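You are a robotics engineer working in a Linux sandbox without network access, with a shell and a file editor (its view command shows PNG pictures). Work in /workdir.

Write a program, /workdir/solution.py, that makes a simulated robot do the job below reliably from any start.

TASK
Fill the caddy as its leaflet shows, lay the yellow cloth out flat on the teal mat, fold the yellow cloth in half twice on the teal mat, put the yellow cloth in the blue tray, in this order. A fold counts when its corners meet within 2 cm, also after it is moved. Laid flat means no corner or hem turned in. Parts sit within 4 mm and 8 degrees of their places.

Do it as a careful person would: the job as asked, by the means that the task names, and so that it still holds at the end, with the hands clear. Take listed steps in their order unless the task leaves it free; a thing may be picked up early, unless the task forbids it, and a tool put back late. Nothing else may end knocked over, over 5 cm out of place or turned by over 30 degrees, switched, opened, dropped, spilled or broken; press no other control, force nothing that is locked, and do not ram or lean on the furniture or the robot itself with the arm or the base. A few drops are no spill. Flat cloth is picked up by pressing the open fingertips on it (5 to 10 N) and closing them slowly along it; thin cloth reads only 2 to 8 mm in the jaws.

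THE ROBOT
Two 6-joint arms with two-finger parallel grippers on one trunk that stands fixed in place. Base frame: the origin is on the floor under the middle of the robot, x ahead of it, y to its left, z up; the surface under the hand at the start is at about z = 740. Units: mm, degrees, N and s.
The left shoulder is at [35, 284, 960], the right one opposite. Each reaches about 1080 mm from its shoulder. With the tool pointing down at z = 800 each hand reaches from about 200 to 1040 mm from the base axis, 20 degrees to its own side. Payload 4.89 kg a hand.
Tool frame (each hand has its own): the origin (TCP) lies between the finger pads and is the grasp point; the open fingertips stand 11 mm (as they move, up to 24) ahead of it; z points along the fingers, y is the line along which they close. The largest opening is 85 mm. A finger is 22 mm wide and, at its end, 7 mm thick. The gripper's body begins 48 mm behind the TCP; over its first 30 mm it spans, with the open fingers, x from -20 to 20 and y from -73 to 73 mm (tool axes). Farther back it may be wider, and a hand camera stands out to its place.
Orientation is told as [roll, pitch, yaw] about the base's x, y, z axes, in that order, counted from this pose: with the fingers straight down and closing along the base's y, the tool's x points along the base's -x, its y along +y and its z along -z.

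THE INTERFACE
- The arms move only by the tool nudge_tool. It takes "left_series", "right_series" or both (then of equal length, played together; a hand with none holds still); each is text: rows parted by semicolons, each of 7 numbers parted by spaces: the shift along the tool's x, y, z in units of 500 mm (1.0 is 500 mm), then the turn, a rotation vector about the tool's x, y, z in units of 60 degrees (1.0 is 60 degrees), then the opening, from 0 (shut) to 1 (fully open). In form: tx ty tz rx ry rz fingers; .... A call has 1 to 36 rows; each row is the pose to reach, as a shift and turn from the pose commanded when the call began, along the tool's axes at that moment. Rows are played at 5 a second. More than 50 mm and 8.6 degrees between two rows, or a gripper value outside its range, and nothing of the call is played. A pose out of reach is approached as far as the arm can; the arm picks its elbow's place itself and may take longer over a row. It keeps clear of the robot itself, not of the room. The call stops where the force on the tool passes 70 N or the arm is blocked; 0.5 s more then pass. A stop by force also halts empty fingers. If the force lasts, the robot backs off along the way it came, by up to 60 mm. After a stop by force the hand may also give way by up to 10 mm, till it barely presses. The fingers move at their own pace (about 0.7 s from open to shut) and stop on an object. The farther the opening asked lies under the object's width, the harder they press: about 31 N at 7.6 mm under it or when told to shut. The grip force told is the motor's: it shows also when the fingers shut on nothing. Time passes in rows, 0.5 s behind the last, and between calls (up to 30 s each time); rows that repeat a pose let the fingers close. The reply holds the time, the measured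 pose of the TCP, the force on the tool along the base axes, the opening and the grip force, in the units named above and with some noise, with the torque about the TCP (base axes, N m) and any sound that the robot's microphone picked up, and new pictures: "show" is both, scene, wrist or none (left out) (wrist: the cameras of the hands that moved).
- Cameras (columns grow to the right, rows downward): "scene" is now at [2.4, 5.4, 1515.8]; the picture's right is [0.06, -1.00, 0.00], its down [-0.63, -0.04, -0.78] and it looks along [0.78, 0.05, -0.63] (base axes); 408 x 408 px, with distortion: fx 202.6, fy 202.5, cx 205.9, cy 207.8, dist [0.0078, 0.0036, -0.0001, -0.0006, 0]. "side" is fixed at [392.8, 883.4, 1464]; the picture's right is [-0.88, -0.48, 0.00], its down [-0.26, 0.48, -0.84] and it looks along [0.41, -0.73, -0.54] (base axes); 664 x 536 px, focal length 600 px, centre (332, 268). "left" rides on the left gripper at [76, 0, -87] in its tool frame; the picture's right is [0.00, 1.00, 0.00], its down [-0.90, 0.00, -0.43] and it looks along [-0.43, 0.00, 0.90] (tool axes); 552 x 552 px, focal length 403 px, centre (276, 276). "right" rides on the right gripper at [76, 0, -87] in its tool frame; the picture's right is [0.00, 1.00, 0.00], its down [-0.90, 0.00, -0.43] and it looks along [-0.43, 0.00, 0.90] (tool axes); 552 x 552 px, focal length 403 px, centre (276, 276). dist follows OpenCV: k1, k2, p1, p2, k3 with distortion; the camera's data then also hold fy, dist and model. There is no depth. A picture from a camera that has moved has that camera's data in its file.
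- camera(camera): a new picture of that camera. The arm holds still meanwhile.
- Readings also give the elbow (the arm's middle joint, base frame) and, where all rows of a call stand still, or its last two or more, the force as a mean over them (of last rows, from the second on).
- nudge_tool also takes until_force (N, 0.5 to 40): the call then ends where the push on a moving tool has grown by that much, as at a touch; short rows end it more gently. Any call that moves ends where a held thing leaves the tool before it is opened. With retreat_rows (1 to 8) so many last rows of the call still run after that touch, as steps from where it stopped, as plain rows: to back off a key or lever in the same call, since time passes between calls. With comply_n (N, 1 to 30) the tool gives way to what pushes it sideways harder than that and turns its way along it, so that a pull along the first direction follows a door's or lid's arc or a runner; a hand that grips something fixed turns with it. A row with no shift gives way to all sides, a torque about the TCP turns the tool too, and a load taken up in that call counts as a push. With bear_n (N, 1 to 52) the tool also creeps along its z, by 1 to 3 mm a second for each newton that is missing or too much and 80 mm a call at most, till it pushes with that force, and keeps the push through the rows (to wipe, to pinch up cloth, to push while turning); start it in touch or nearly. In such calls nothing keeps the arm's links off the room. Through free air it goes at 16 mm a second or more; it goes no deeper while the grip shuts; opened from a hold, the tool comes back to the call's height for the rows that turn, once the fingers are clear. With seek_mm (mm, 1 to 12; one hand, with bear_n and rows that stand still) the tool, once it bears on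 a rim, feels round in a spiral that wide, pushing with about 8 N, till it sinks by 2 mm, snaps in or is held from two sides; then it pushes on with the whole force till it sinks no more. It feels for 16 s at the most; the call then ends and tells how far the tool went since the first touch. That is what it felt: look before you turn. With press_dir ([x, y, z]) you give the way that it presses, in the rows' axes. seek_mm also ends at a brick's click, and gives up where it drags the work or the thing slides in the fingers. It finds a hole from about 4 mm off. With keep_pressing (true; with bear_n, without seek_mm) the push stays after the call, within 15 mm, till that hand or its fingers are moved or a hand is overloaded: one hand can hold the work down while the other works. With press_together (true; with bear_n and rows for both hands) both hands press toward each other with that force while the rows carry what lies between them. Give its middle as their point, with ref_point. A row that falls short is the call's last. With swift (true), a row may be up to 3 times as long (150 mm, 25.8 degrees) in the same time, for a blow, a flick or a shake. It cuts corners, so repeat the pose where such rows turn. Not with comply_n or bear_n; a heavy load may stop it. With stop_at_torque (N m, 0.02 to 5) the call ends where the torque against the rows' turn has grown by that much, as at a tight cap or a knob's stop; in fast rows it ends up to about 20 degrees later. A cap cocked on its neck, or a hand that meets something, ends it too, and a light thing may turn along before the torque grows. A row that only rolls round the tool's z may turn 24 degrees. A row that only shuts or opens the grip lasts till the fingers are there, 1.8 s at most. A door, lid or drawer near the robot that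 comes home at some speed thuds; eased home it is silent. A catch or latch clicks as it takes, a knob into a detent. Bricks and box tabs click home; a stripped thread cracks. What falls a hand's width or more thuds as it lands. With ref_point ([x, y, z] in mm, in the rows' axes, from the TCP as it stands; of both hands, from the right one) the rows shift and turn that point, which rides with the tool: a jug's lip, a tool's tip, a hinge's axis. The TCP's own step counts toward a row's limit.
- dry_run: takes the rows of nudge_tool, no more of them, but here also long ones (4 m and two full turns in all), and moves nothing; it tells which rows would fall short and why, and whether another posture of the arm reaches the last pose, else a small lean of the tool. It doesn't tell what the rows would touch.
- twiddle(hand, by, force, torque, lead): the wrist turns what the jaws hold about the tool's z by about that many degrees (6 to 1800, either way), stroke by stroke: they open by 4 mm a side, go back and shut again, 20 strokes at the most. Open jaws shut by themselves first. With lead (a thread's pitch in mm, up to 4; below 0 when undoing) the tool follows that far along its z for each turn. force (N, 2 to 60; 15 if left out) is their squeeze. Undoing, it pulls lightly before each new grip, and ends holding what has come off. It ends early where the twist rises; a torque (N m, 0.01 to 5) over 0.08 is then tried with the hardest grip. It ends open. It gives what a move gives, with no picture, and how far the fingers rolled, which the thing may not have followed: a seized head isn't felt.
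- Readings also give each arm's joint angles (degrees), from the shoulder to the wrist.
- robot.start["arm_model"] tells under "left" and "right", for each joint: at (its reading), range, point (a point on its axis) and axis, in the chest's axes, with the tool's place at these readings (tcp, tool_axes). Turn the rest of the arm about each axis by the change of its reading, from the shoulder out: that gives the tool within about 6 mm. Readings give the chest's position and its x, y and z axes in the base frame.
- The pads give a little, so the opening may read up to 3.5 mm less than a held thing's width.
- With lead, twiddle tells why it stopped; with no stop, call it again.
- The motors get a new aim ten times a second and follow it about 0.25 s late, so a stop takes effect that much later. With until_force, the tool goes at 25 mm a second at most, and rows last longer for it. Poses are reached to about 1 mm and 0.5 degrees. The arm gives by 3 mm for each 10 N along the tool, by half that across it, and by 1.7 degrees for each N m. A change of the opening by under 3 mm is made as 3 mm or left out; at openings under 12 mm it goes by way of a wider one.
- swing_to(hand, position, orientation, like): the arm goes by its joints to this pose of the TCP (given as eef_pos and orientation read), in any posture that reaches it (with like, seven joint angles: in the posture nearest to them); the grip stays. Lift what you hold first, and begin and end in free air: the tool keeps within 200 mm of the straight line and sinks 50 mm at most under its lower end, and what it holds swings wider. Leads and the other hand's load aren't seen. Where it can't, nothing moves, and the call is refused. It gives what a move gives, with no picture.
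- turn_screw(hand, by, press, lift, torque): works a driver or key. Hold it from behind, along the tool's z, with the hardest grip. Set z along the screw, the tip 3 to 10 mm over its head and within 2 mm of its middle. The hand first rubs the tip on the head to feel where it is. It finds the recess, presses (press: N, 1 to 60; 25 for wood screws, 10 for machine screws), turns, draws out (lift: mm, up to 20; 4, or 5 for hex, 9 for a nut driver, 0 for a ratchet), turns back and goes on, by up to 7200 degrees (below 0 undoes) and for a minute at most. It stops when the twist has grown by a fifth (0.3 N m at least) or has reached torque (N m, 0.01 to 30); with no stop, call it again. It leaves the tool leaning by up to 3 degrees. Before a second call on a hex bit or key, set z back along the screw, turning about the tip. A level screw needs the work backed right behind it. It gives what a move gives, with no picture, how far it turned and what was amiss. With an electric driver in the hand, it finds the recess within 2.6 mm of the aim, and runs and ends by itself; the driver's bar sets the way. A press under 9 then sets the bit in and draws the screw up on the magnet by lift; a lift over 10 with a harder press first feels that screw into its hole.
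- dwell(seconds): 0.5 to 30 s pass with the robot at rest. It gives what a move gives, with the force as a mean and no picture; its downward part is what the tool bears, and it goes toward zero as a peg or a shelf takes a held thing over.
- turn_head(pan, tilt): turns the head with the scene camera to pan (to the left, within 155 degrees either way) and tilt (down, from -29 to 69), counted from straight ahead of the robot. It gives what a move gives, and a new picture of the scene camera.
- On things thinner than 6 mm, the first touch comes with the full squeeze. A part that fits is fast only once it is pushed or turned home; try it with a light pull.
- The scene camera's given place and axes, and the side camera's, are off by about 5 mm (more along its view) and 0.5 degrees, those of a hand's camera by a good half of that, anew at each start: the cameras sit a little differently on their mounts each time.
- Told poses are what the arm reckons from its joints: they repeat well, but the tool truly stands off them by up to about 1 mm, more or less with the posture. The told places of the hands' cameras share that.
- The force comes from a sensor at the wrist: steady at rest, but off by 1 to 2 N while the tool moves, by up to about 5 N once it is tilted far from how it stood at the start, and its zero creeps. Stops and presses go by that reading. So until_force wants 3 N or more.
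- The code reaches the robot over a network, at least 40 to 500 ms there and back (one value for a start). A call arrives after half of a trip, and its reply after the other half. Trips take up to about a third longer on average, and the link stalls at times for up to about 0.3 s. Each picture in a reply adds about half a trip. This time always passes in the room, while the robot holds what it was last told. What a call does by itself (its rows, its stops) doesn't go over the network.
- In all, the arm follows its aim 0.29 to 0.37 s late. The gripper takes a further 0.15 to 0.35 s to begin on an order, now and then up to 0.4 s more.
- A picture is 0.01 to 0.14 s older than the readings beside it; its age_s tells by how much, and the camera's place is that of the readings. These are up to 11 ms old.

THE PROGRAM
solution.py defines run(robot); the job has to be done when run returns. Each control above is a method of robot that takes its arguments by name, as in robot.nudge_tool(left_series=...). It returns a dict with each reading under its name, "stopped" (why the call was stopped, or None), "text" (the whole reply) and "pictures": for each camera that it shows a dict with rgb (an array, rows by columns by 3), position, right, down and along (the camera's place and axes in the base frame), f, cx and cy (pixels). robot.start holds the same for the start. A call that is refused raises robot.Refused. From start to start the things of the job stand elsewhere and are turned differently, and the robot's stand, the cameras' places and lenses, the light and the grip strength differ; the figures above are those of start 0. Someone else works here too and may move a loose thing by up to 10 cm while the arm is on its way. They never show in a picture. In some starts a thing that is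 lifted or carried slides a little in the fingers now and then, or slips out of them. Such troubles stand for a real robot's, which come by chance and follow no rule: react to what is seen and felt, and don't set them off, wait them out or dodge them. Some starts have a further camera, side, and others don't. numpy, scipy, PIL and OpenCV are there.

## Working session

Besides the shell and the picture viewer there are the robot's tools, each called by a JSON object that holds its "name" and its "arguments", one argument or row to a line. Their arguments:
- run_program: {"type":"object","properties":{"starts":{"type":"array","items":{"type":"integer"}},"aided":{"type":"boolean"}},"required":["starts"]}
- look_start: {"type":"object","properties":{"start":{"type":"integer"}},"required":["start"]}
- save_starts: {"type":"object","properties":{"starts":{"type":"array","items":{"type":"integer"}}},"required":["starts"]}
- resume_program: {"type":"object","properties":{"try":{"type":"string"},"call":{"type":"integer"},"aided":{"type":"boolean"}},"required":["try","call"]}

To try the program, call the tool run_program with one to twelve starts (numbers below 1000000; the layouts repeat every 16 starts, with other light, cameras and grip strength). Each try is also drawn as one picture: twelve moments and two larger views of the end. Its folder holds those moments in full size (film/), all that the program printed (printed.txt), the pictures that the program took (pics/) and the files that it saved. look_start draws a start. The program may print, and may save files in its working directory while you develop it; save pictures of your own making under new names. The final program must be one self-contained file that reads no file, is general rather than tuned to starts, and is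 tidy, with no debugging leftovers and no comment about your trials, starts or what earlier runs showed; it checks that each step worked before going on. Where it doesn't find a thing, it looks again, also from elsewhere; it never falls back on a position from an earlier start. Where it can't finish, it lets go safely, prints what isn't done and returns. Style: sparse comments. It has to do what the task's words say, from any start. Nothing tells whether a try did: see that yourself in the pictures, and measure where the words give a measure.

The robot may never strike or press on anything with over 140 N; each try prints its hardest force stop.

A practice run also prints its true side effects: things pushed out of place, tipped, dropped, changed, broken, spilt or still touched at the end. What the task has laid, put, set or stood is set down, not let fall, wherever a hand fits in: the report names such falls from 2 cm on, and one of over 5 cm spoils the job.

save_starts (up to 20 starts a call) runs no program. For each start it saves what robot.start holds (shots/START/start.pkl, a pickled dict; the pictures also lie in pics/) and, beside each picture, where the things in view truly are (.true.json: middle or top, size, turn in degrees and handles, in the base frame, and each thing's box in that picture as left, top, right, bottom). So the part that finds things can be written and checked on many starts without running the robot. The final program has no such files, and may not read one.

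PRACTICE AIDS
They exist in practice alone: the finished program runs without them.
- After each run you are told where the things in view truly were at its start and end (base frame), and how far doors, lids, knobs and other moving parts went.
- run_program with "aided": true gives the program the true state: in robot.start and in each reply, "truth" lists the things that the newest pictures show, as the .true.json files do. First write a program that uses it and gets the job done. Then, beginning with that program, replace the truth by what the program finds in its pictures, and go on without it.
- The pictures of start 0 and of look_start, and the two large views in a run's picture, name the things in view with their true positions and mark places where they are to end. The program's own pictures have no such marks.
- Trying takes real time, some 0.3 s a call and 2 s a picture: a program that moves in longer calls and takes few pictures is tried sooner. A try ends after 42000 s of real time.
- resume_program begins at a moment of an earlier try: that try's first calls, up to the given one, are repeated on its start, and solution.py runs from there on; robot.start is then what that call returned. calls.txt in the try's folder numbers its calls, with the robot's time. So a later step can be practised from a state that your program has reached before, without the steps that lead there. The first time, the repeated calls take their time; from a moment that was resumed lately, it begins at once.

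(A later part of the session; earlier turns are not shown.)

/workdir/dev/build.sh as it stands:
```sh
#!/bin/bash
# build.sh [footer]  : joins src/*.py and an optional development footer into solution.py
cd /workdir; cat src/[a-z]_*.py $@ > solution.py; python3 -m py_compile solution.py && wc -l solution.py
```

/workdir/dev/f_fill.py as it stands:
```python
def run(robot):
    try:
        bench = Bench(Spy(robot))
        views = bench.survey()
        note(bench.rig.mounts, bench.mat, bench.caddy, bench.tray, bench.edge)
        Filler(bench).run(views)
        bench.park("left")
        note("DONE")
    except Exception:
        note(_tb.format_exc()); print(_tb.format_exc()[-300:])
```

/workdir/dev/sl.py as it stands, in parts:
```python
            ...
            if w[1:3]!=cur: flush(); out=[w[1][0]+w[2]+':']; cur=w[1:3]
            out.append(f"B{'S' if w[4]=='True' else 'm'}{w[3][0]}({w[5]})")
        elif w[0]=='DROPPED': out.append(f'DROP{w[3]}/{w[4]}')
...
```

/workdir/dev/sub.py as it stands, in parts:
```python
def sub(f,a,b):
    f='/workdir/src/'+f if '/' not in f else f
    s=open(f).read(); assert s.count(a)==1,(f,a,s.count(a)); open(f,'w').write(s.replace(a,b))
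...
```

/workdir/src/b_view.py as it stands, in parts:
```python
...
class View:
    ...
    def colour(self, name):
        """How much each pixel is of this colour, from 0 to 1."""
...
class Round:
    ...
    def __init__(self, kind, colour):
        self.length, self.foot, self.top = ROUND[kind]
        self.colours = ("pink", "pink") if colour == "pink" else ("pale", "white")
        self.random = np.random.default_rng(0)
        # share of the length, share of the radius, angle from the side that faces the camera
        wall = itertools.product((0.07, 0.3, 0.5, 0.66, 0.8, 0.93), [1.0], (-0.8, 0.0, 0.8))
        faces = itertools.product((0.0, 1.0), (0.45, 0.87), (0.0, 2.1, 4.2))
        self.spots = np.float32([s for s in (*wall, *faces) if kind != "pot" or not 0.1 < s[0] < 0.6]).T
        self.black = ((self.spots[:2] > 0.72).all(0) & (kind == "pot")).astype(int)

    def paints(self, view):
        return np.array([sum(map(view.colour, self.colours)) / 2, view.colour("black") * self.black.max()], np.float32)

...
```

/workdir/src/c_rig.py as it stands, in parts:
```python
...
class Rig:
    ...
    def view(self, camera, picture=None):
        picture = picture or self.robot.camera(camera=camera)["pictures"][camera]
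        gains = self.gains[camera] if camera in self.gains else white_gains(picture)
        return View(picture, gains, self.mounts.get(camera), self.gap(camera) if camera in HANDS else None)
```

{"name": "run_program", "arguments": {
  "starts": [1,2,5,10,11,13],
  "aided": true
}}

```text
start 1: the program ran to its end; ended at 139 s after 61 calls; force stops 0; side effects: pour mould is still touched; picture: runs/066_start1/film.png
truly, at the start (base frame, mm): pouring caddy middle [867.0, 452.0, 762.0], turned -172.0 degrees; three-well mould middle [768.0, 32.0, 750.0], turned -7.0 degrees; pink silicone cup middle [750.0, 111.0, 773.0], turned 74.0 degrees; pink mica pot middle [704.0, -55.0, 762.0], turned 145.0 degrees; pink stirring rod middle [663.0, 392.0, 800.0], turned -19.0 degrees; white silicone cup middle [860.0, 281.0, 773.0], turned 78.0 degrees; white mica pot middle [760.0, 190.0, 762.0], turned -24.0 degrees; white stirring rod middle [681.0, 445.0, 800.0], turned -19.0 degrees; yellow cloth middle [964.0, -273.0, 759.0], its own corners [[906.0, -261.0, 741.0], [949.0, -367.0, 741.0], [938.0, -366.0, 764.0], [1051.0, -158.0, 741.0]], 28% lying open; teal mat top [820.0, 100.0, 742.0], turned -90.0 degrees; pour tray top [730.0, -235.0, 744.0], turned -90.0 degrees; blue tray middle [730.0, -235.0, 751.0], turned -90.0 degrees; rod block middle [672.0, 418.0, 757.0], turned -109.0 degrees
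truly, at the end (base frame, mm): pouring caddy middle [867.0, 452.0, 762.0], turned -172.0 degrees; three-well mould middle [890.0, 150.0, 775.0], turned 90.0 degrees; pink silicone cup middle [750.0, 111.0, 773.0], turned 74.0 degrees; pink mica pot middle [704.0, -55.0, 762.0], turned 145.0 degrees; pink stirring rod middle [663.0, 392.0, 800.0], turned -19.0 degrees; white silicone cup middle [860.0, 281.0, 773.0], turned 78.0 degrees; white mica pot middle [760.0, 190.0, 762.0], turned -24.0 degrees; white stirring rod middle [681.0, 445.0, 800.0], turned -19.0 degrees; yellow cloth middle [964.0, -273.0, 759.0], its own corners [[906.0, -261.0, 741.0], [949.0, -367.0, 741.0], [938.0, -366.0, 764.0], [1051.0, -158.0, 741.0]], 28% lying open; teal mat top [820.0, 100.0, 742.0], turned -90.0 degrees; pour tray top [730.0, -235.0, 744.0], turned -90.0 degrees; caddy leaflet middle [1137.0, 391.0, 873.0], turned -98.0 degrees; rod block middle [672.0, 418.0, 757.0], turned -109.0 degrees; blue tray middle [730.0, -235.0, 751.0], turned -90.0 degrees
^^^^^^^^^^^^^^^^^^^^^^^^^^^^^^^^^^
  File "solution.py", line 2335, in _slip
    rig.play({hand: [(p, rig.gaps[hand] if k < k0 else part.width + 8) for k, p in enumerate(rows)]})
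                                                       ^^^^^^^^^^
AttributeError: 'Part' object has no attribute 'width'

start 2: the program ran to its end; ended at 116 s after 48 calls; force stops 0; side effects: pour mould is still touched; picture: runs/066_start2/film.png
truly, at the start (base frame, mm): pouring caddy middle [872.0, 392.0, 762.0], turned -68.0 degrees; three-well mould middle [881.0, 78.0, 750.0], turned -19.0 degrees; pink silicone cup middle [729.0, 196.0, 773.0], turned -57.0 degrees; pink mica pot middle [854.0, -30.0, 762.0], turned -94.0 degrees; pink stirring rod middle [669.0, 284.0, 800.0], turned -21.0 degrees; white silicone cup middle [700.0, -109.0, 773.0], turned -5.0 degrees; white mica pot middle [870.0, 175.0, 762.0], turned -87.0 degrees; white stirring rod middle [689.0, 337.0, 800.0], turned -21.0 degrees; yellow cloth middle [958.0, -337.0, 766.0], its own corners [[901.0, -353.0, 746.0], [967.0, -440.0, 749.0], [917.0, -349.0, 783.0], [956.0, -204.0, 741.0]], 22% lying open; teal mat top [820.0, 0.0, 742.0], turned -90.0 degrees; pour tray top [730.0, -335.0, 744.0], turned -90.0 degrees; rod block middle [679.0, 311.0, 757.0], turned -111.0 degrees; blue tray middle [730.0, -335.0, 751.0], turned -90.0 degrees
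truly, at the end (base frame, mm): pouring caddy middle [872.0, 392.0, 762.0], turned -68.0 degrees; three-well mould middle [882.0, 80.0, 775.0], turned -19.0 degrees; pink silicone cup middle [729.0, 196.0, 773.0], turned -57.0 degrees; pink mica pot middle [854.0, -30.0, 762.0], turned -94.0 degrees; pink stirring rod middle [669.0, 284.0, 800.0], turned -21.0 degrees; white silicone cup middle [700.0, -109.0, 773.0], turned -5.0 degrees; white mica pot middle [870.0, 175.0, 762.0], turned -87.0 degrees; white stirring rod middle [689.0, 337.0, 800.0], turned -21.0 degrees; yellow cloth middle [958.0, -337.0, 766.0], its own corners [[901.0, -353.0, 746.0], [967.0, -440.0, 749.0], [917.0, -349.0, 783.0], [956.0, -204.0, 741.0]], 22% lying open; teal mat top [820.0, 0.0, 742.0], turned -90.0 degrees; pour tray top [730.0, -335.0, 744.0], turned -90.0 degrees; rod block middle [679.0, 311.0, 757.0], turned -111.0 degrees; blue tray middle [730.0, -335.0, 751.0], turned -90.0 degrees; caddy leaflet middle [1135.0, 338.0, 873.0], turned -88.0 degrees
^^^^^^^^^^^^^^^^^^^^^^^^^^^^^^^^^^
  File "solution.py", line 2335, in _slip
    rig.play({hand: [(p, rig.gaps[hand] if k < k0 else part.width + 8) for k, p in enumerate(rows)]})
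                                                       ^^^^^^^^^^
AttributeError: 'Part' object has no attribute 'width'

start 5: the program ran to its end; ended at 94 s after 43 calls; force stops 0; side effects: pour mould is still touched; picture: runs/066_start5/film.png
truly, at the start (base frame, mm): pouring caddy middle [894.0, 521.0, 762.0], turned 104.0 degrees; three-well mould middle [755.0, 160.0, 750.0], turned -10.0 degrees; pink silicone cup middle [707.0, 57.0, 773.0], turned -32.0 degrees; pink mica pot middle [969.0, 168.0, 762.0], turned 134.0 degrees; pink stirring rod middle [652.0, 350.0, 800.0], turned -8.0 degrees; white silicone cup middle [799.0, -57.0, 773.0], turned -155.0 degrees; white mica pot middle [705.0, 236.0, 762.0], turned 54.0 degrees; white stirring rod middle [660.0, 406.0, 800.0], turned -8.0 degrees; yellow cloth middle [975.0, -199.0, 758.0], its own corners [[913.0, -185.0, 741.0], [937.0, -309.0, 741.0], [969.0, -299.0, 741.0], [1067.0, -85.0, 741.0]], 31% lying open; teal mat top [820.0, 100.0, 742.0], turned -90.0 degrees; pour tray top [730.0, -235.0, 744.0], turned -90.0 degrees; rod block middle [656.0, 378.0, 757.0], turned -98.0 degrees; blue tray middle [730.0, -235.0, 751.0], turned -90.0 degrees
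truly, at the end (base frame, mm): pouring caddy middle [894.0, 521.0, 762.0], turned 104.0 degrees; three-well mould middle [666.0, 137.0, 776.0], turned -9.0 degrees; pink silicone cup middle [707.0, 57.0, 773.0], turned -32.0 degrees; pink mica pot middle [969.0, 168.0, 762.0], turned 134.0 degrees; pink stirring rod middle [652.0, 350.0, 800.0], turned -8.0 degrees; white silicone cup middle [799.0, -57.0, 773.0], turned -155.0 degrees; white mica pot middle [705.0, 236.0, 762.0], turned 54.0 degrees; white stirring rod middle [660.0, 406.0, 800.0], turned -8.0 degrees; yellow cloth middle [975.0, -199.0, 758.0], its own corners [[913.0, -185.0, 741.0], [937.0, -309.0, 741.0], [969.0, -299.0, 741.0], [1067.0, -85.0, 741.0]], 31% lying open; teal mat top [820.0, 100.0, 742.0], turned -90.0 degrees; pour tray top [730.0, -235.0, 744.0], turned -90.0 degrees; rod block middle [656.0, 378.0, 757.0], turned -98.0 degrees; blue tray middle [730.0, -235.0, 751.0], turned -90.0 degrees
^^^^^^^^^^^^^^^^^^^^^^^^^^^^^^^^^^
  File "solution.py", line 2335, in _slip
    rig.play({hand: [(p, rig.gaps[hand] if k < k0 else part.width + 8) for k, p in enumerate(rows)]})
                                                       ^^^^^^^^^^
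AttributeError: 'Part' object has no attribute 'width'

start 10: the program ran to its end; ended at 86 s after 33 calls; force stops 0; side effects: pour mould is still touched; picture: runs/066_start10/film.png
truly, at the start (base frame, mm): pouring caddy middle [911.0, 379.0, 762.0], turned -98.0 degrees; three-well mould middle [624.0, -85.0, 750.0], turned -128.0 degrees; pink silicone cup middle [897.0, -70.0, 773.0], turned -158.0 degrees; pink mica pot middle [830.0, 149.0, 762.0], turned 12.0 degrees; pink stirring rod middle [684.0, 283.0, 800.0], turned 15.0 degrees; white silicone cup middle [740.0, -137.0, 773.0], turned -103.0 degrees; white mica pot middle [758.0, -47.0, 762.0], turned -63.0 degrees; white stirring rod middle [669.0, 338.0, 800.0], turned 15.0 degrees; yellow cloth middle [938.0, -380.0, 765.0], its own corners [[866.0, -401.0, 742.0], [942.0, -492.0, 746.0], [889.0, -453.0, 769.0], [926.0, -274.0, 741.0]], 21% lying open; teal mat top [820.0, 0.0, 742.0], turned -90.0 degrees; pour tray top [730.0, -335.0, 744.0], turned -90.0 degrees; rod block middle [676.0, 311.0, 757.0], turned -75.0 degrees; blue tray middle [730.0, -335.0, 751.0], turned -90.0 degrees
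truly, at the end (base frame, mm): pouring caddy middle [911.0, 379.0, 762.0], turned -98.0 degrees; three-well mould middle [623.0, -84.0, 776.0], turned -128.0 degrees; pink silicone cup middle [897.0, -70.0, 773.0], turned -158.0 degrees; pink mica pot middle [830.0, 149.0, 762.0], turned 12.0 degrees; pink stirring rod middle [684.0, 283.0, 800.0], turned 15.0 degrees; white silicone cup middle [740.0, -137.0, 773.0], turned -103.0 degrees; white mica pot middle [758.0, -47.0, 762.0], turned -63.0 degrees; white stirring rod middle [669.0, 338.0, 800.0], turned 15.0 degrees; yellow cloth middle [938.0, -380.0, 765.0], its own corners [[866.0, -401.0, 742.0], [942.0, -492.0, 746.0], [889.0, -453.0, 769.0], [926.0, -274.0, 741.0]], 21% lying open; teal mat top [820.0, 0.0, 742.0], turned -90.0 degrees; pour tray top [730.0, -335.0, 744.0], turned -90.0 degrees; blue tray middle [730.0, -335.0, 751.0], turned -90.0 degrees; rod block middle [676.0, 311.0, 757.0], turned -75.0 degrees
^^^^^^^^^^^^^^^^^^^^^^^^^^^^^^^^^^
  File "solution.py", line 2335, in _slip
    rig.play({hand: [(p, rig.gaps[hand] if k < k0 else part.width + 8) for k, p in enumerate(rows)]})
                                                       ^^^^^^^^^^
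AttributeError: 'Part' object has no attribute 'width'

start 11: the program ran to its end; ended at 112 s after 48 calls; force stops 0; side effects: pour mould is still touched; picture: runs/066_start11/film.png
truly, at the start (base frame, mm): pouring caddy middle [874.0, 144.0, 762.0], turned 143.0 degrees; three-well mould middle [943.0, -182.0, 750.0], turned -42.0 degrees; pink silicone cup middle [784.0, -338.0, 773.0], turned 67.0 degrees; pink mica pot middle [784.0, -256.0, 762.0], turned 27.0 degrees; pink stirring rod middle [630.0, 22.0, 800.0], turned -5.0 degrees; white silicone cup middle [872.0, -64.0, 773.0], turned 111.0 degrees; white mica pot middle [771.0, -146.0, 762.0], turned 103.0 degrees; white stirring rod middle [635.0, 78.0, 800.0], turned -5.0 degrees; yellow cloth middle [1008.0, -530.0, 767.0], its own corners [[928.0, -543.0, 749.0], [989.0, -647.0, 748.0], [1004.0, -607.0, 780.0], [997.0, -400.0, 741.0]], 21% lying open; teal mat top [820.0, -200.0, 742.0], turned -90.0 degrees; pour tray top [730.0, -535.0, 744.0], turned -90.0 degrees; rod block middle [633.0, 50.0, 757.0], turned -95.0 degrees; blue tray middle [730.0, -535.0, 751.0], turned -90.0 degrees
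truly, at the end (base frame, mm): pouring caddy middle [874.0, 144.0, 762.0], turned 143.0 degrees; three-well mould middle [692.0, -209.0, 775.0], turned -1.0 degrees; pink silicone cup middle [784.0, -338.0, 773.0], turned 67.0 degrees; pink mica pot middle [784.0, -256.0, 762.0], turned 27.0 degrees; pink stirring rod middle [630.0, 22.0, 800.0], turned -5.0 degrees; white silicone cup middle [872.0, -64.0, 773.0], turned 111.0 degrees; white mica pot middle [771.0, -146.0, 762.0], turned 103.0 degrees; white stirring rod middle [635.0, 78.0, 800.0], turned -5.0 degrees; yellow cloth middle [1008.0, -530.0, 767.0], its own corners [[928.0, -543.0, 749.0], [989.0, -647.0, 748.0], [1004.0, -607.0, 780.0], [997.0, -400.0, 741.0]], 21% lying open; teal mat top [820.0, -200.0, 742.0], turned -90.0 degrees; pour tray top [730.0, -535.0, 744.0], turned -90.0 degrees; rod block middle [633.0, 50.0, 757.0], turned -95.0 degrees; blue tray middle [730.0, -535.0, 751.0], turned -90.0 degrees
^^^^^^^^^^^^^^^^^^^^^^^^^^^^^^^^^^
  File "solution.py", line 2335, in _slip
    rig.play({hand: [(p, rig.gaps[hand] if k < k0 else part.width + 8) for k, p in enumerate(rows)]})
                                                       ^^^^^^^^^^
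AttributeError: 'Part' object has no attribute 'width'

start 13: the program ran to its end; ended at 76 s after 34 calls; force stops 0; side effects: pour mould is still touched; picture: runs/066_start13/film.png
truly, at the start (base frame, mm): pouring caddy middle [886.0, 447.0, 762.0], turned -160.0 degrees; three-well mould middle [793.0, -15.0, 750.0], turned 20.0 degrees; pink silicone cup middle [831.0, 171.0, 773.0], turned 139.0 degrees; pink mica pot middle [658.0, 106.0, 762.0], turned -159.0 degrees; pink stirring rod middle [658.0, 333.0, 800.0], turned 21.0 degrees; white silicone cup middle [937.0, 131.0, 773.0], turned -99.0 degrees; white mica pot middle [703.0, 209.0, 762.0], turned -118.0 degrees; white stirring rod middle [637.0, 385.0, 800.0], turned 21.0 degrees; yellow cloth middle [985.0, -227.0, 764.0], its own corners [[918.0, -233.0, 741.0], [997.0, -319.0, 745.0], [968.0, -317.0, 741.0], [972.0, -110.0, 741.0]], 20% lying open; teal mat top [820.0, 100.0, 742.0], turned -90.0 degrees; pour tray top [730.0, -235.0, 744.0], turned -90.0 degrees; rod block middle [648.0, 359.0, 757.0], turned -69.0 degrees; blue tray middle [730.0, -235.0, 751.0], turned -90.0 degrees
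truly, at the end (base frame, mm): pouring caddy middle [886.0, 447.0, 762.0], turned -160.0 degrees; three-well mould middle [792.0, -16.0, 774.0], turned 20.0 degrees; pink silicone cup middle [831.0, 171.0, 773.0], turned 139.0 degrees; pink mica pot middle [658.0, 106.0, 762.0], turned -159.0 degrees; pink stirring rod middle [658.0, 333.0, 800.0], turned 21.0 degrees; white silicone cup middle [937.0, 131.0, 773.0], turned -99.0 degrees; white mica pot middle [703.0, 209.0, 762.0], turned -118.0 degrees; white stirring rod middle [637.0, 385.0, 800.0], turned 21.0 degrees; yellow cloth middle [985.0, -227.0, 764.0], its own corners [[918.0, -233.0, 741.0], [997.0, -319.0, 745.0], [968.0, -317.0, 741.0], [972.0, -110.0, 741.0]], 20% lying open; teal mat top [820.0, 100.0, 742.0], turned -90.0 degrees; pour tray top [730.0, -235.0, 744.0], turned -90.0 degrees; blue tray middle [730.0, -235.0, 751.0], turned -90.0 degrees; rod block middle [648.0, 359.0, 757.0], turned -69.0 degrees
^^^^^^^^^^^^^^^^^^^^^^^^^^^^^^^^^^
  File "solution.py", line 2335, in _slip
    rig.play({hand: [(p, rig.gaps[hand] if k < k0 else part.width + 8) for k, p in enumerate(rows)]})
                                                       ^^^^^^^^^^
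AttributeError: 'Part' object has no attribute 'width'
```

```bash
cd /workdir/dev && python3 sl.py 066 '' 420
```

```text
== 066_start1
[36:0.52 d2.2 t2/0] [42:0.59 d1.9 t2/0]
pmould: Bml(46.0) BSl(46.0) AttributeError: 'Part' object has no attribute 'width'
== 066_start10
pmould: BSl(46.0) AttributeError: 'Part' object has no attribute 'width'
== 066_start11
pmould: Bmr(46.0) BSl(46.0) AttributeError: 'Part' object has no attribute 'width'
== 066_start13
pmould: BSl(46.0) AttributeError: 'Part' object has no attribute 'width'
== 066_start2
[36:0.72 d2.3 t7/5] [42:0.84 d1.9 t4/5]
pmould: BSl(46.0) AttributeError: 'Part' object has no attribute 'width'
== 066_start5
pmould: BSl(46.0) LOST33 BSl(46.0) AttributeError: 'Part' object has no attribute 'width'
```

```bash
cd /workdir && sed -i 's/part.width + 8/hold.clasp.width + 8/' dev/f_slip.py && sed -i "s/({w\[5\]})/({w[10]}{'e'*(w[11]!='0.0')})/" dev/sl.py && cd dev && python3 - <<'E'
from sub import *
sub('b_view.py','''self.colours = ("pink", "pink") if colour == "pink" else ("pale", "white")''','''self.colours = ["pink"] if colour == "pink" else ["white"] + ["pale"] * (3 if kind == "cup" else 1)''')
sub('b_view.py','''        return np.array([sum(map(view.colour, self.colours)) / 2, view.colour("black") * self.black.max()], np.float32)''','''        return np.float32([sum(map(view.colour, self.colours)) / len(self.colours), view.colour("black") * self.black.any()])''')
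E
./build.sh dev/f_common.py dev/f_slip.py dev/f_fill.py
```

```text
2377 solution.py
```

{"name": "run_program", "arguments": {
  "starts": [1,2,5,10,11,13],
  "aided": true
}}

```text
start 1: the program ran to its end; ended at 887 s after 394 calls; force stops 0; side effects: none; picture: runs/067_start1/film.png
truly, at the start (base frame, mm): pouring caddy middle [867.0, 452.0, 762.0], turned -172.0 degrees; three-well mould middle [768.0, 32.0, 750.0], turned -7.0 degrees; pink silicone cup middle [750.0, 111.0, 773.0], turned 74.0 degrees; pink mica pot middle [704.0, -55.0, 762.0], turned 145.0 degrees; pink stirring rod middle [663.0, 392.0, 800.0], turned -19.0 degrees; white silicone cup middle [860.0, 281.0, 773.0], turned 78.0 degrees; white mica pot middle [760.0, 190.0, 762.0], turned -24.0 degrees; white stirring rod middle [681.0, 445.0, 800.0], turned -19.0 degrees; yellow cloth middle [964.0, -273.0, 759.0], its own corners [[906.0, -261.0, 741.0], [949.0, -367.0, 741.0], [938.0, -366.0, 764.0], [1051.0, -158.0, 741.0]], 28% lying open; teal mat top [820.0, 100.0, 742.0], turned -90.0 degrees; pour tray top [730.0, -235.0, 744.0], turned -90.0 degrees; blue tray middle [730.0, -235.0, 751.0], turned -90.0 degrees; rod block middle [672.0, 418.0, 757.0], turned -109.0 degrees
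truly, at the end (base frame, mm): pouring caddy middle [867.0, 452.0, 762.0], turned -172.0 degrees; three-well mould middle [860.0, 499.0, 760.0], turned -171.0 degrees; pink silicone cup middle [950.0, 421.0, 783.0], turned 86.0 degrees; pink mica pot middle [946.0, 510.0, 772.0], turned -81.0 degrees; pink stirring rod middle [934.0, 449.0, 756.0], turned -59.0 degrees; white silicone cup middle [794.0, 399.0, 783.0], turned 87.0 degrees; white mica pot middle [775.0, 487.0, 772.0], turned 106.0 degrees; white stirring rod middle [849.0, 399.0, 807.0], turned -159.0 degrees; yellow cloth middle [964.0, -273.0, 759.0], its own corners [[906.0, -261.0, 741.0], [949.0, -367.0, 741.0], [938.0, -366.0, 764.0], [1051.0, -158.0, 741.0]], 28% lying open; teal mat top [820.0, 100.0, 742.0], turned -90.0 degrees; pour tray top [730.0, -235.0, 744.0], turned -90.0 degrees; rod block middle [672.0, 418.0, 757.0], turned -110.0 degrees; blue tray middle [730.0, -235.0, 751.0], turned -90.0 degrees

start 2: the program ran to its end; ended at 937 s after 382 calls; force stops 0; side effects: none; picture: runs/067_start2/film.png
truly, at the start (base frame, mm): pouring caddy middle [872.0, 392.0, 762.0], turned -68.0 degrees; three-well mould middle [881.0, 78.0, 750.0], turned -19.0 degrees; pink silicone cup middle [729.0, 196.0, 773.0], turned -57.0 degrees; pink mica pot middle [854.0, -30.0, 762.0], turned -94.0 degrees; pink stirring rod middle [669.0, 284.0, 800.0], turned -21.0 degrees; white silicone cup middle [700.0, -109.0, 773.0], turned -5.0 degrees; white mica pot middle [870.0, 175.0, 762.0], turned -87.0 degrees; white stirring rod middle [689.0, 337.0, 800.0], turned -21.0 degrees; yellow cloth middle [958.0, -337.0, 766.0], its own corners [[901.0, -353.0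, 746.0], [967.0, -440.0, 749.0], [917.0, -349.0, 783.0], [956.0, -204.0, 741.0]], 22% lying open; teal mat top [820.0, 0.0, 742.0], turned -90.0 degrees; pour tray top [730.0, -335.0, 744.0], turned -90.0 degrees; rod block middle [679.0, 311.0, 757.0], turned -111.0 degrees; blue tray middle [730.0, -335.0, 751.0], turned -90.0 degrees
truly, at the end (base frame, mm): pouring caddy middle [872.0, 392.0, 762.0], turned -68.0 degrees; three-well mould middle [828.0, 375.0, 760.0], turned -69.0 degrees; pink silicone cup middle [881.0, 480.0, 783.0], turned -45.0 degrees; pink mica pot middle [796.0, 454.0, 772.0], turned 91.0 degrees; pink stirring rod middle [910.0, 434.0, 807.0], turned 110.0 degrees; white silicone cup middle [940.0, 335.0, 783.0], turned -21.0 degrees; white mica pot middle [860.0, 295.0, 772.0], turned -124.0 degrees; white stirring rod middle [927.0, 388.0, 807.0], turned 121.0 degrees; yellow cloth middle [958.0, -337.0, 766.0], its own corners [[901.0, -353.0, 746.0], [967.0, -440.0, 749.0], [917.0, -349.0, 783.0], [956.0, -204.0, 741.0]], 22% lying open; teal mat top [820.0, 0.0, 742.0], turned -90.0 degrees; pour tray top [730.0, -335.0, 744.0], turned -90.0 degrees; rod block middle [679.0, 310.0, 757.0], turned -111.0 degrees; blue tray middle [730.0, -335.0, 751.0], turned -90.0 degrees

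start 5: the program ran to its end; ended at 1101 s after 442 calls; force stops 0; side effects: none; picture: runs/067_start5/film.png
truly, at the start (base frame, mm): pouring caddy middle [894.0, 521.0, 762.0], turned 104.0 degrees; three-well mould middle [755.0, 160.0, 750.0], turned -10.0 degrees; pink silicone cup middle [707.0, 57.0, 773.0], turned -32.0 degrees; pink mica pot middle [969.0, 168.0, 762.0], turned 134.0 degrees; pink stirring rod middle [652.0, 350.0, 800.0], turned -8.0 degrees; white silicone cup middle [799.0, -57.0, 773.0], turned -155.0 degrees; white mica pot middle [705.0, 236.0, 762.0], turned 54.0 degrees; white stirring rod middle [660.0, 406.0, 800.0], turned -8.0 degrees; yellow cloth middle [975.0, -199.0, 758.0], its own corners [[913.0, -185.0, 741.0], [937.0, -309.0, 741.0], [969.0, -299.0, 741.0], [1067.0, -85.0, 741.0]], 31% lying open; teal mat top [820.0, 100.0, 742.0], turned -90.0 degrees; pour tray top [730.0, -235.0, 744.0], turned -90.0 degrees; rod block middle [656.0, 378.0, 757.0], turned -98.0 degrees; blue tray middle [730.0, -235.0, 751.0], turned -90.0 degrees
truly, at the end (base frame, mm): pouring caddy middle [894.0, 521.0, 762.0], turned 104.0 degrees; three-well mould middle [938.0, 533.0, 760.0], turned 104.0 degrees; pink silicone cup middle [873.0, 435.0, 783.0], turned 176.0 degrees; pink mica pot middle [961.0, 449.0, 772.0], turned -167.0 degrees; pink stirring rod middle [851.0, 485.0, 807.0], turned 4.0 degrees; white silicone cup middle [834.0, 587.0, 783.0], turned -114.0 degrees; white mica pot middle [918.0, 616.0, 772.0], turned 114.0 degrees; white stirring rod middle [839.0, 532.0, 807.0], turned 17.0 degrees; yellow cloth middle [975.0, -199.0, 758.0], its own corners [[913.0, -185.0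, 741.0], [937.0, -309.0, 741.0], [969.0, -299.0, 741.0], [1067.0, -85.0, 741.0]], 31% lying open; teal mat top [820.0, 100.0, 742.0], turned -90.0 degrees; pour tray top [730.0, -235.0, 744.0], turned -90.0 degrees; rod block middle [656.0, 378.0, 757.0], turned -98.0 degrees; blue tray middle [730.0, -235.0, 751.0], turned -90.0 degrees

start 10: the program ran to its end; ended at 1163 s after 409 calls; force stops 0; side effects: none; picture: runs/067_start10/film.png
truly, at the start (base frame, mm): pouring caddy middle [911.0, 379.0, 762.0], turned -98.0 degrees; three-well mould middle [624.0, -85.0, 750.0], turned -128.0 degrees; pink silicone cup middle [897.0, -70.0, 773.0], turned -158.0 degrees; pink mica pot middle [830.0, 149.0, 762.0], turned 12.0 degrees; pink stirring rod middle [684.0, 283.0, 800.0], turned 15.0 degrees; white silicone cup middle [740.0, -137.0, 773.0], turned -103.0 degrees; white mica pot middle [758.0, -47.0, 762.0], turned -63.0 degrees; white stirring rod middle [669.0, 338.0, 800.0], turned 15.0 degrees; yellow cloth middle [938.0, -380.0, 765.0], its own corners [[866.0, -401.0, 742.0], [942.0, -492.0, 746.0], [889.0, -453.0, 769.0], [926.0, -274.0, 741.0]], 21% lying open; teal mat top [820.0, 0.0, 742.0], turned -90.0 degrees; pour tray top [730.0, -335.0, 744.0], turned -90.0 degrees; rod block middle [676.0, 311.0, 757.0], turned -75.0 degrees; blue tray middle [730.0, -335.0, 751.0], turned -90.0 degrees
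truly, at the end (base frame, mm): pouring caddy middle [911.0, 379.0, 762.0], turned -98.0 degrees; three-well mould middle [866.0, 385.0, 760.0], turned -97.0 degrees; pink silicone cup middle [963.0, 451.0, 783.0], turned -84.0 degrees; pink mica pot middle [876.0, 470.0, 772.0], turned 48.0 degrees; pink stirring rod middle [965.0, 396.0, 807.0], turned 76.0 degrees; white silicone cup middle [943.0, 296.0, 783.0], turned -44.0 degrees; white mica pot middle [854.0, 299.0, 772.0], turned -25.0 degrees; white stirring rod middle [957.0, 348.0, 807.0], turned -61.0 degrees; yellow cloth middle [938.0, -380.0, 765.0], its own corners [[866.0, -401.0, 742.0], [942.0, -492.0, 746.0], [889.0, -453.0, 769.0], [926.0, -274.0, 741.0]], 21% lying open; teal mat top [820.0, 0.0, 742.0], turned -90.0 degrees; pour tray top [730.0, -335.0, 744.0], turned -90.0 degrees; rod block middle [676.0, 311.0, 757.0], turned -75.0 degrees; blue tray middle [730.0, -335.0, 751.0], turned -90.0 degrees

start 11: the program ran to its end; ended at 1217 s after 504 calls; force stops 0; side effects: none; picture: runs/067_start11/film.png
truly, at the start (base frame, mm): pouring caddy middle [874.0, 144.0, 762.0], turned 143.0 degrees; three-well mould middle [943.0, -182.0, 750.0], turned -42.0 degrees; pink silicone cup middle [784.0, -338.0, 773.0], turned 67.0 degrees; pink mica pot middle [784.0, -256.0, 762.0], turned 27.0 degrees; pink stirring rod middle [630.0, 22.0, 800.0], turned -5.0 degrees; white silicone cup middle [872.0, -64.0, 773.0], turned 111.0 degrees; white mica pot middle [771.0, -146.0, 762.0], turned 103.0 degrees; white stirring rod middle [635.0, 78.0, 800.0], turned -5.0 degrees; yellow cloth middle [1008.0, -530.0, 767.0], its own corners [[928.0, -543.0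, 749.0], [989.0, -647.0, 748.0], [1004.0, -607.0, 780.0], [997.0, -400.0, 741.0]], 21% lying open; teal mat top [820.0, -200.0, 742.0], turned -90.0 degrees; pour tray top [730.0, -535.0, 744.0], turned -90.0 degrees; rod block middle [633.0, 50.0, 757.0], turned -95.0 degrees; blue tray middle [730.0, -535.0, 751.0], turned -90.0 degrees
truly, at the end (base frame, mm): pouring caddy middle [874.0, 144.0, 762.0], turned 143.0 degrees; three-well mould middle [686.0, -70.0, 750.0], turned 1.0 degrees; pink silicone cup middle [910.0, 64.0, 783.0], turned -134.0 degrees; pink mica pot middle [1038.0, 145.0, 766.0], turned 112.0 degrees; pink stirring rod middle [864.0, 90.0, 807.0], turned 34.0 degrees; white silicone cup middle [786.0, 157.0, 783.0], turned 122.0 degrees; white mica pot middle [833.0, 233.0, 772.0], turned 111.0 degrees; white stirring rod middle [824.0, 119.0, 807.0], turned -23.0 degrees; yellow cloth middle [1008.0, -530.0, 767.0], its own corners [[928.0, -543.0, 749.0], [989.0, -647.0, 748.0], [1004.0, -607.0, 780.0], [997.0, -400.0, 741.0]], 21% lying open; teal mat top [820.0, -200.0, 742.0], turned -90.0 degrees; pour tray top [730.0, -535.0, 744.0], turned -90.0 degrees; blue tray middle [730.0, -535.0, 751.0], turned -90.0 degrees; rod block middle [631.0, 51.0, 757.0], turned -97.0 degrees

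start 13: the program ran to its end; ended at 844 s after 366 calls; force stops 0; side effects: none; picture: runs/067_start13/film.png
truly, at the start (base frame, mm): pouring caddy middle [886.0, 447.0, 762.0], turned -160.0 degrees; three-well mould middle [793.0, -15.0, 750.0], turned 20.0 degrees; pink silicone cup middle [831.0, 171.0, 773.0], turned 139.0 degrees; pink mica pot middle [658.0, 106.0, 762.0], turned -159.0 degrees; pink stirring rod middle [658.0, 333.0, 800.0], turned 21.0 degrees; white silicone cup middle [937.0, 131.0, 773.0], turned -99.0 degrees; white mica pot middle [703.0, 209.0, 762.0], turned -118.0 degrees; white stirring rod middle [637.0, 385.0, 800.0], turned 21.0 degrees; yellow cloth middle [985.0, -227.0, 764.0], its own corners [[918.0, -233.0, 741.0], [997.0, -319.0, 745.0], [968.0, -317.0, 741.0], [972.0, -110.0, 741.0]], 20% lying open; teal mat top [820.0, 100.0, 742.0], turned -90.0 degrees; pour tray top [730.0, -235.0, 744.0], turned -90.0 degrees; rod block middle [648.0, 359.0, 757.0], turned -69.0 degrees; blue tray middle [730.0, -235.0, 751.0], turned -90.0 degrees
truly, at the end (base frame, mm): pouring caddy middle [886.0, 447.0, 762.0], turned -160.0 degrees; three-well mould middle [869.0, 492.0, 760.0], turned -160.0 degrees; pink silicone cup middle [973.0, 434.0, 783.0], turned 59.0 degrees; pink mica pot middle [951.0, 521.0, 772.0], turned -71.0 degrees; pink stirring rod middle [910.0, 418.0, 757.0], turned -21.0 degrees; white silicone cup middle [826.0, 382.0, 783.0], turned -93.0 degrees; white mica pot middle [789.0, 462.0, 772.0], turned 107.0 degrees; white stirring rod middle [880.0, 392.0, 807.0], turned 33.0 degrees; yellow cloth middle [985.0, -227.0, 764.0], its own corners [[918.0, -233.0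, 741.0], [997.0, -319.0, 745.0], [968.0, -317.0, 741.0], [972.0, -110.0, 741.0]], 20% lying open; teal mat top [820.0, 100.0, 742.0], turned -90.0 degrees; pour tray top [730.0, -235.0, 744.0], turned -90.0 degrees; rod block middle [648.0, 359.0, 757.0], turned -69.0 degrees; blue tray middle [730.0, -235.0, 751.0], turned -90.0 degrees
```

```bash
cd /workdir/dev && python3 sl.py 067 '' 420
```

```text
== 067_start1
[36:0.67 d1.5 t1/0] [42:0.74 d1.6 t1/0]
pmould: Bml(-17) BSl(0) DROP8/22 [68 astray 0.86] BSl(0) ok
wpot: BSl(0) DROP9/17 [101:0.8 d1.8 t87/88] [107:0.84 d1.8 t91/88] Bml(-115) [127:0.84 d0.9 t87/88] [133:0.87 d0.9 t88/88] Bmr(-47) BSl(0) ok
ppot: BSl(0) LOST165 [176:0.87 d1.6 t2/0] [182:0.88 d1.4 t0/0] BSl(0) DROP23/28 [199:0.73 d3.2 t93/88] [205:0.82 d1.8 t88/88] Bml(0.0e) [226:0.84 d0.9 t90/88] [232:0.86 d0.4 t87/88] Bmr(-47) BSl(0) ok
wcup: BSl(0) DROP3/9 [275:0.83 d2.3 t3/0] [281:0.76 d2.3 t0/0] BSl(0) ok
pcup: BSl(0) DROP17/19 [311:0.83 d4.5 t2/0] [317:0.88 d1.0 t0/0] BSl(0) ok
wrod: BSl(0) DROP6/14 [349:0.86 d1.8 t90/90] [355:0.87 d1.1 t91/90] BSl(47) conf1.0
prod: BSl(0) DROP13/14 [387:0.72 d1.5 t90/90] [393:0.74 d1.5 t89/90] GIVENUP 393 the pink rod is out of reach 934.0 449.0 756.0 90 -59.0
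== 067_start10
pmould: BSl(0) DROP11/27 BSl(0) ok
wpot: BSl(0) LOST57 [68:0.81 d1.3 t0/0] [74:0.93 d1.4 t0/0] BSl(0) DROP10/15 [91:0.83 d1.3 t83/84] [97:0.85 d1.2 t85/84] Bml(-90) [117:0.86 d0.9 t87/88] [123:0.88 d0.9 t88/88] Bmr(-47) BSl(0) ok
ppot: BSl(0) DROP8/21 [167:0.77 d1.4 t2/0] [173:0.84 d1.4 t1/0] BSl(0) ok
wcup: BSl(0) DROP6/23 [203:0.81 d1.0 t2/0] [209:0.79 d2.9 t0/0] BSl(0) ok
pcup: BSl(17) DROP28/30 [239:0.82 d7.5 t10/0] [245:0.73 d2.2 t2/0] BSl(9) ok
wrod: BSl(-9) DROP10/17 [277:0.83 d3.1 t84/97] [283:0.91 d1.1 t82/97] Bml(-107) dn6.4 [306:0.96 d1.3 t89/90] [312:0.95 d1.8 t90/90] BSl(43) dn35.6 conf1.0
prod: BSl(-9) DROP15/20 [355:0.85 d2.4 t89/90] [361:0.75 d1.8 t89/90] Bml(-107) [385:0.96 d2.4 t90/90] [391:0.96 d1.8 t90/90] BSl(43) conf1.0
== 067_start11
pmould: Bmr(9) BSl(0) DROP18/24 [55 astray 0.61] BSl(0) LOST60 [66 astray 0.81] Bml(0) STOP LOST73 BSl(0) BSl(9) BSl(0) BSl(9) h93:0.18 dn4.3 h97:0.16 dn5.6 h101:0.16 dn6 h105:0.16 dn5.7 h109:0.16 dn5.6 h113:0.18 BSl(0) BSl(0) GIVENUP 124 too many tries 686.0 -70.0 750.0 180 1.0
wpot: BSl(0) DROP13/21 [142:0.81 d0.8 t108/110] [148:0.82 d1.2 t110/110] Bml(90) [169:0.87 d1.0 t88/88] [175:0.87 d0.9 t88/88] Bmr(-47) BSl(0) ok
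ppot: BSl(25) DROP19/25 [219:0.39 d153.1 t33/160] [229:0.42 d153.6 t34/160] [238:0.35 d145.8 t145/160] [247:0.41 d152.9 t17/160] GIVENUP 249 search cut short: pink pot 1038.0 145.0 766.0 160 112.0
wcup: BSl(9) DROP3/13 [267:0.79 d1.2 t4/0] [273:0.74 d1.9 t1/0] BSl(0) ok
pcup: BSr(17) DROP15/22 [305:0.91 d0.2 t89/86] [311:0.92 d0.9 t87/86] Bml(-90) [332:0.92 d2.0 t83/85] [338:0.91 d1.6 t85/85] Bmr(-43) BSl(9) ok
wrod: BSl(0) DROP6/9 [384:0.81 d0.9 t86/87] [390:0.79 d0.9 t86/87] Bml(-81) dn4.8 [414:0.96 d0.5 t89/90] [420:0.97 d0.8 t90/90] BSl(43) conf1.0
prod: BSl(0) DROP0/11 [454:0.79 d1.0 t92/90] [460:0.7 d2.2 t88/90] Bml(-90) [483:0.97 d1.4 t91/90] [489:0.96 d0.7 t90/90] BSl(47) conf1.0
== 067_start13
pmould: BSl(0) DROP24/30 [42 astray 0.90] BSl(0) ok
wpot: BSl(0) DROP9/16 [72:0.8 d0.7 t2/0] [78:0.91 d1.1 t0/0] BSl(0) ok
ppot: BSl(0) DROP18/26 [108:0.81 d2.4 t1/0] [114:0.83 d0.8 t0/0] BSl(0) ok
wcup: BSl(9) DROP0/16 [144:0.96 d0.3 t85/84] [150:0.92 d0.5 t84/84] Bml(0.0e) [170:0.93 d0.5 t84/84] [176:0.92 d0.9 t83/84] Bmr(-43) BSl(0) ok
pcup: BSl(9) DROP11/18 [220:0.91 d1.1 t69/72] [226:0.89 d0.9 t72/72] BSl(33) STOP LOST232 [243:0.93 d0.9 t98/97] [249:0.92 d1.1 t97/97] Bml(-90) [269:0.95 d0.9 t85/85] [275:0.92 d1.7 t84/85] Bmr(-43) BSl(9) ok
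wrod: BSl(0) DROP3/16 [321:0.77 d6.3 t88/90] [327:0.8 d0.9 t90/90] BSl(43) conf1.0
prod: BSl(0) DROP13/16 [359:0.87 d3.6 t89/90] [365:0.85 d1.0 t90/90] GIVENUP 365 the pink rod is out of reach 910.0 418.0 757.0 90 -21.0
== 067_start2
pmould: BSl(0) DROP3/17
wpot: Bmr(33) h47:0.55 dn14.4
pmould: BSl(0) ok
wpot: BSl(0) DROP10/18 [83:0.87 d1.9 t1/0] [89:0.91 d1.4 t0/0] BSl(0) ok
ppot: BSl(9) DROP31/35 [119:0.82 d1.6 t87/88] [125:0.79 d0.8 t88/88] Bml(0.0e) dn6.3 [146:0.84 d1.2 t89/88] [152:0.87 d0.7 t88/88] Bmr(-47) BSl(0) ok
wcup: BSl(0) DROP15/27 [196:0.87 d1.2 t2/0] [202:0.75 d2.1 t0/0] BSl(0) ok
pcup: BSl(0) DROP16/19 [232:0.91 d1.7 t49/48] [238:0.9 d1.5 t49/48] Bml(47) LOST243 [254:0.73 d2.1 t0/0] [260:0.75 d1.8 t2/0] BSl(9) ok
wrod: BSl(0) DROP14/20 [292:0.9 d2.4 t114/66] [298:0.91 d1.5 t113/66] Bml(90) [323:0.94 d2.2 t90/90] [329:0.96 d1.7 t91/90] BSl(43) conf1.0
prod: BSl(0) DROP11/15 [362:0.85 d2.6 t89/90] [368:0.86 d2.2 t90/90] BSl(47) h376:0.57 conf1.0
== 067_start5
pmould: BSl(0) DROP16/22 [40 astray 0.88] BSl(-9) dn3.8 ok
wpot: BSl(0) DROP21/23 [71:0.83 d1.4 t71/71] [77:0.84 d0.9 t72/71] Bml(-73) [97:0.86 d1.0 t87/88] [103:0.87 d0.8 t89/88] Bmr(-47) BSl(0) ok
ppot: BSl(9) DROP15/16 [147:0.8 d0.6 t73/72] [153:0.76 d0.7 t72/72] Bml(-81) [174:0.82 d1.2 t87/88] [180:0.88 d0.7 t89/88] Bmr(-47) BSl(0) ok
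wcup: BSl(0) DROP12/30 [224:0.87 d1.3 t86/85] [230:0.87 d1.5 t85/85] Bml(39) BSl(0) ok
pcup: BSl(0) DROP17/19 [272:0.69 d1.6 t82/84] [278:0.77 d1.5 t84/84] Bml(0.0e) [298:0.91 d1.8 t83/85] [304:0.9 d1.8 t84/85] Bmr(-43) BSl(0) ok
wrod: BSl(0) DROP1/10 [350:0.81 d1.7 t92/90] [356:0.82 d0.8 t90/90] Bml(90) [381:0.96 d2.4 t90/90] [387:0.96 d2.0 t90/90] BSl(39) conf1.0
prod: BSl(0) DROP6/11 [421:0.71 d0.6 t90/90] [427:0.72 d2.1 t90/90] BSl(47) conf1.0
```

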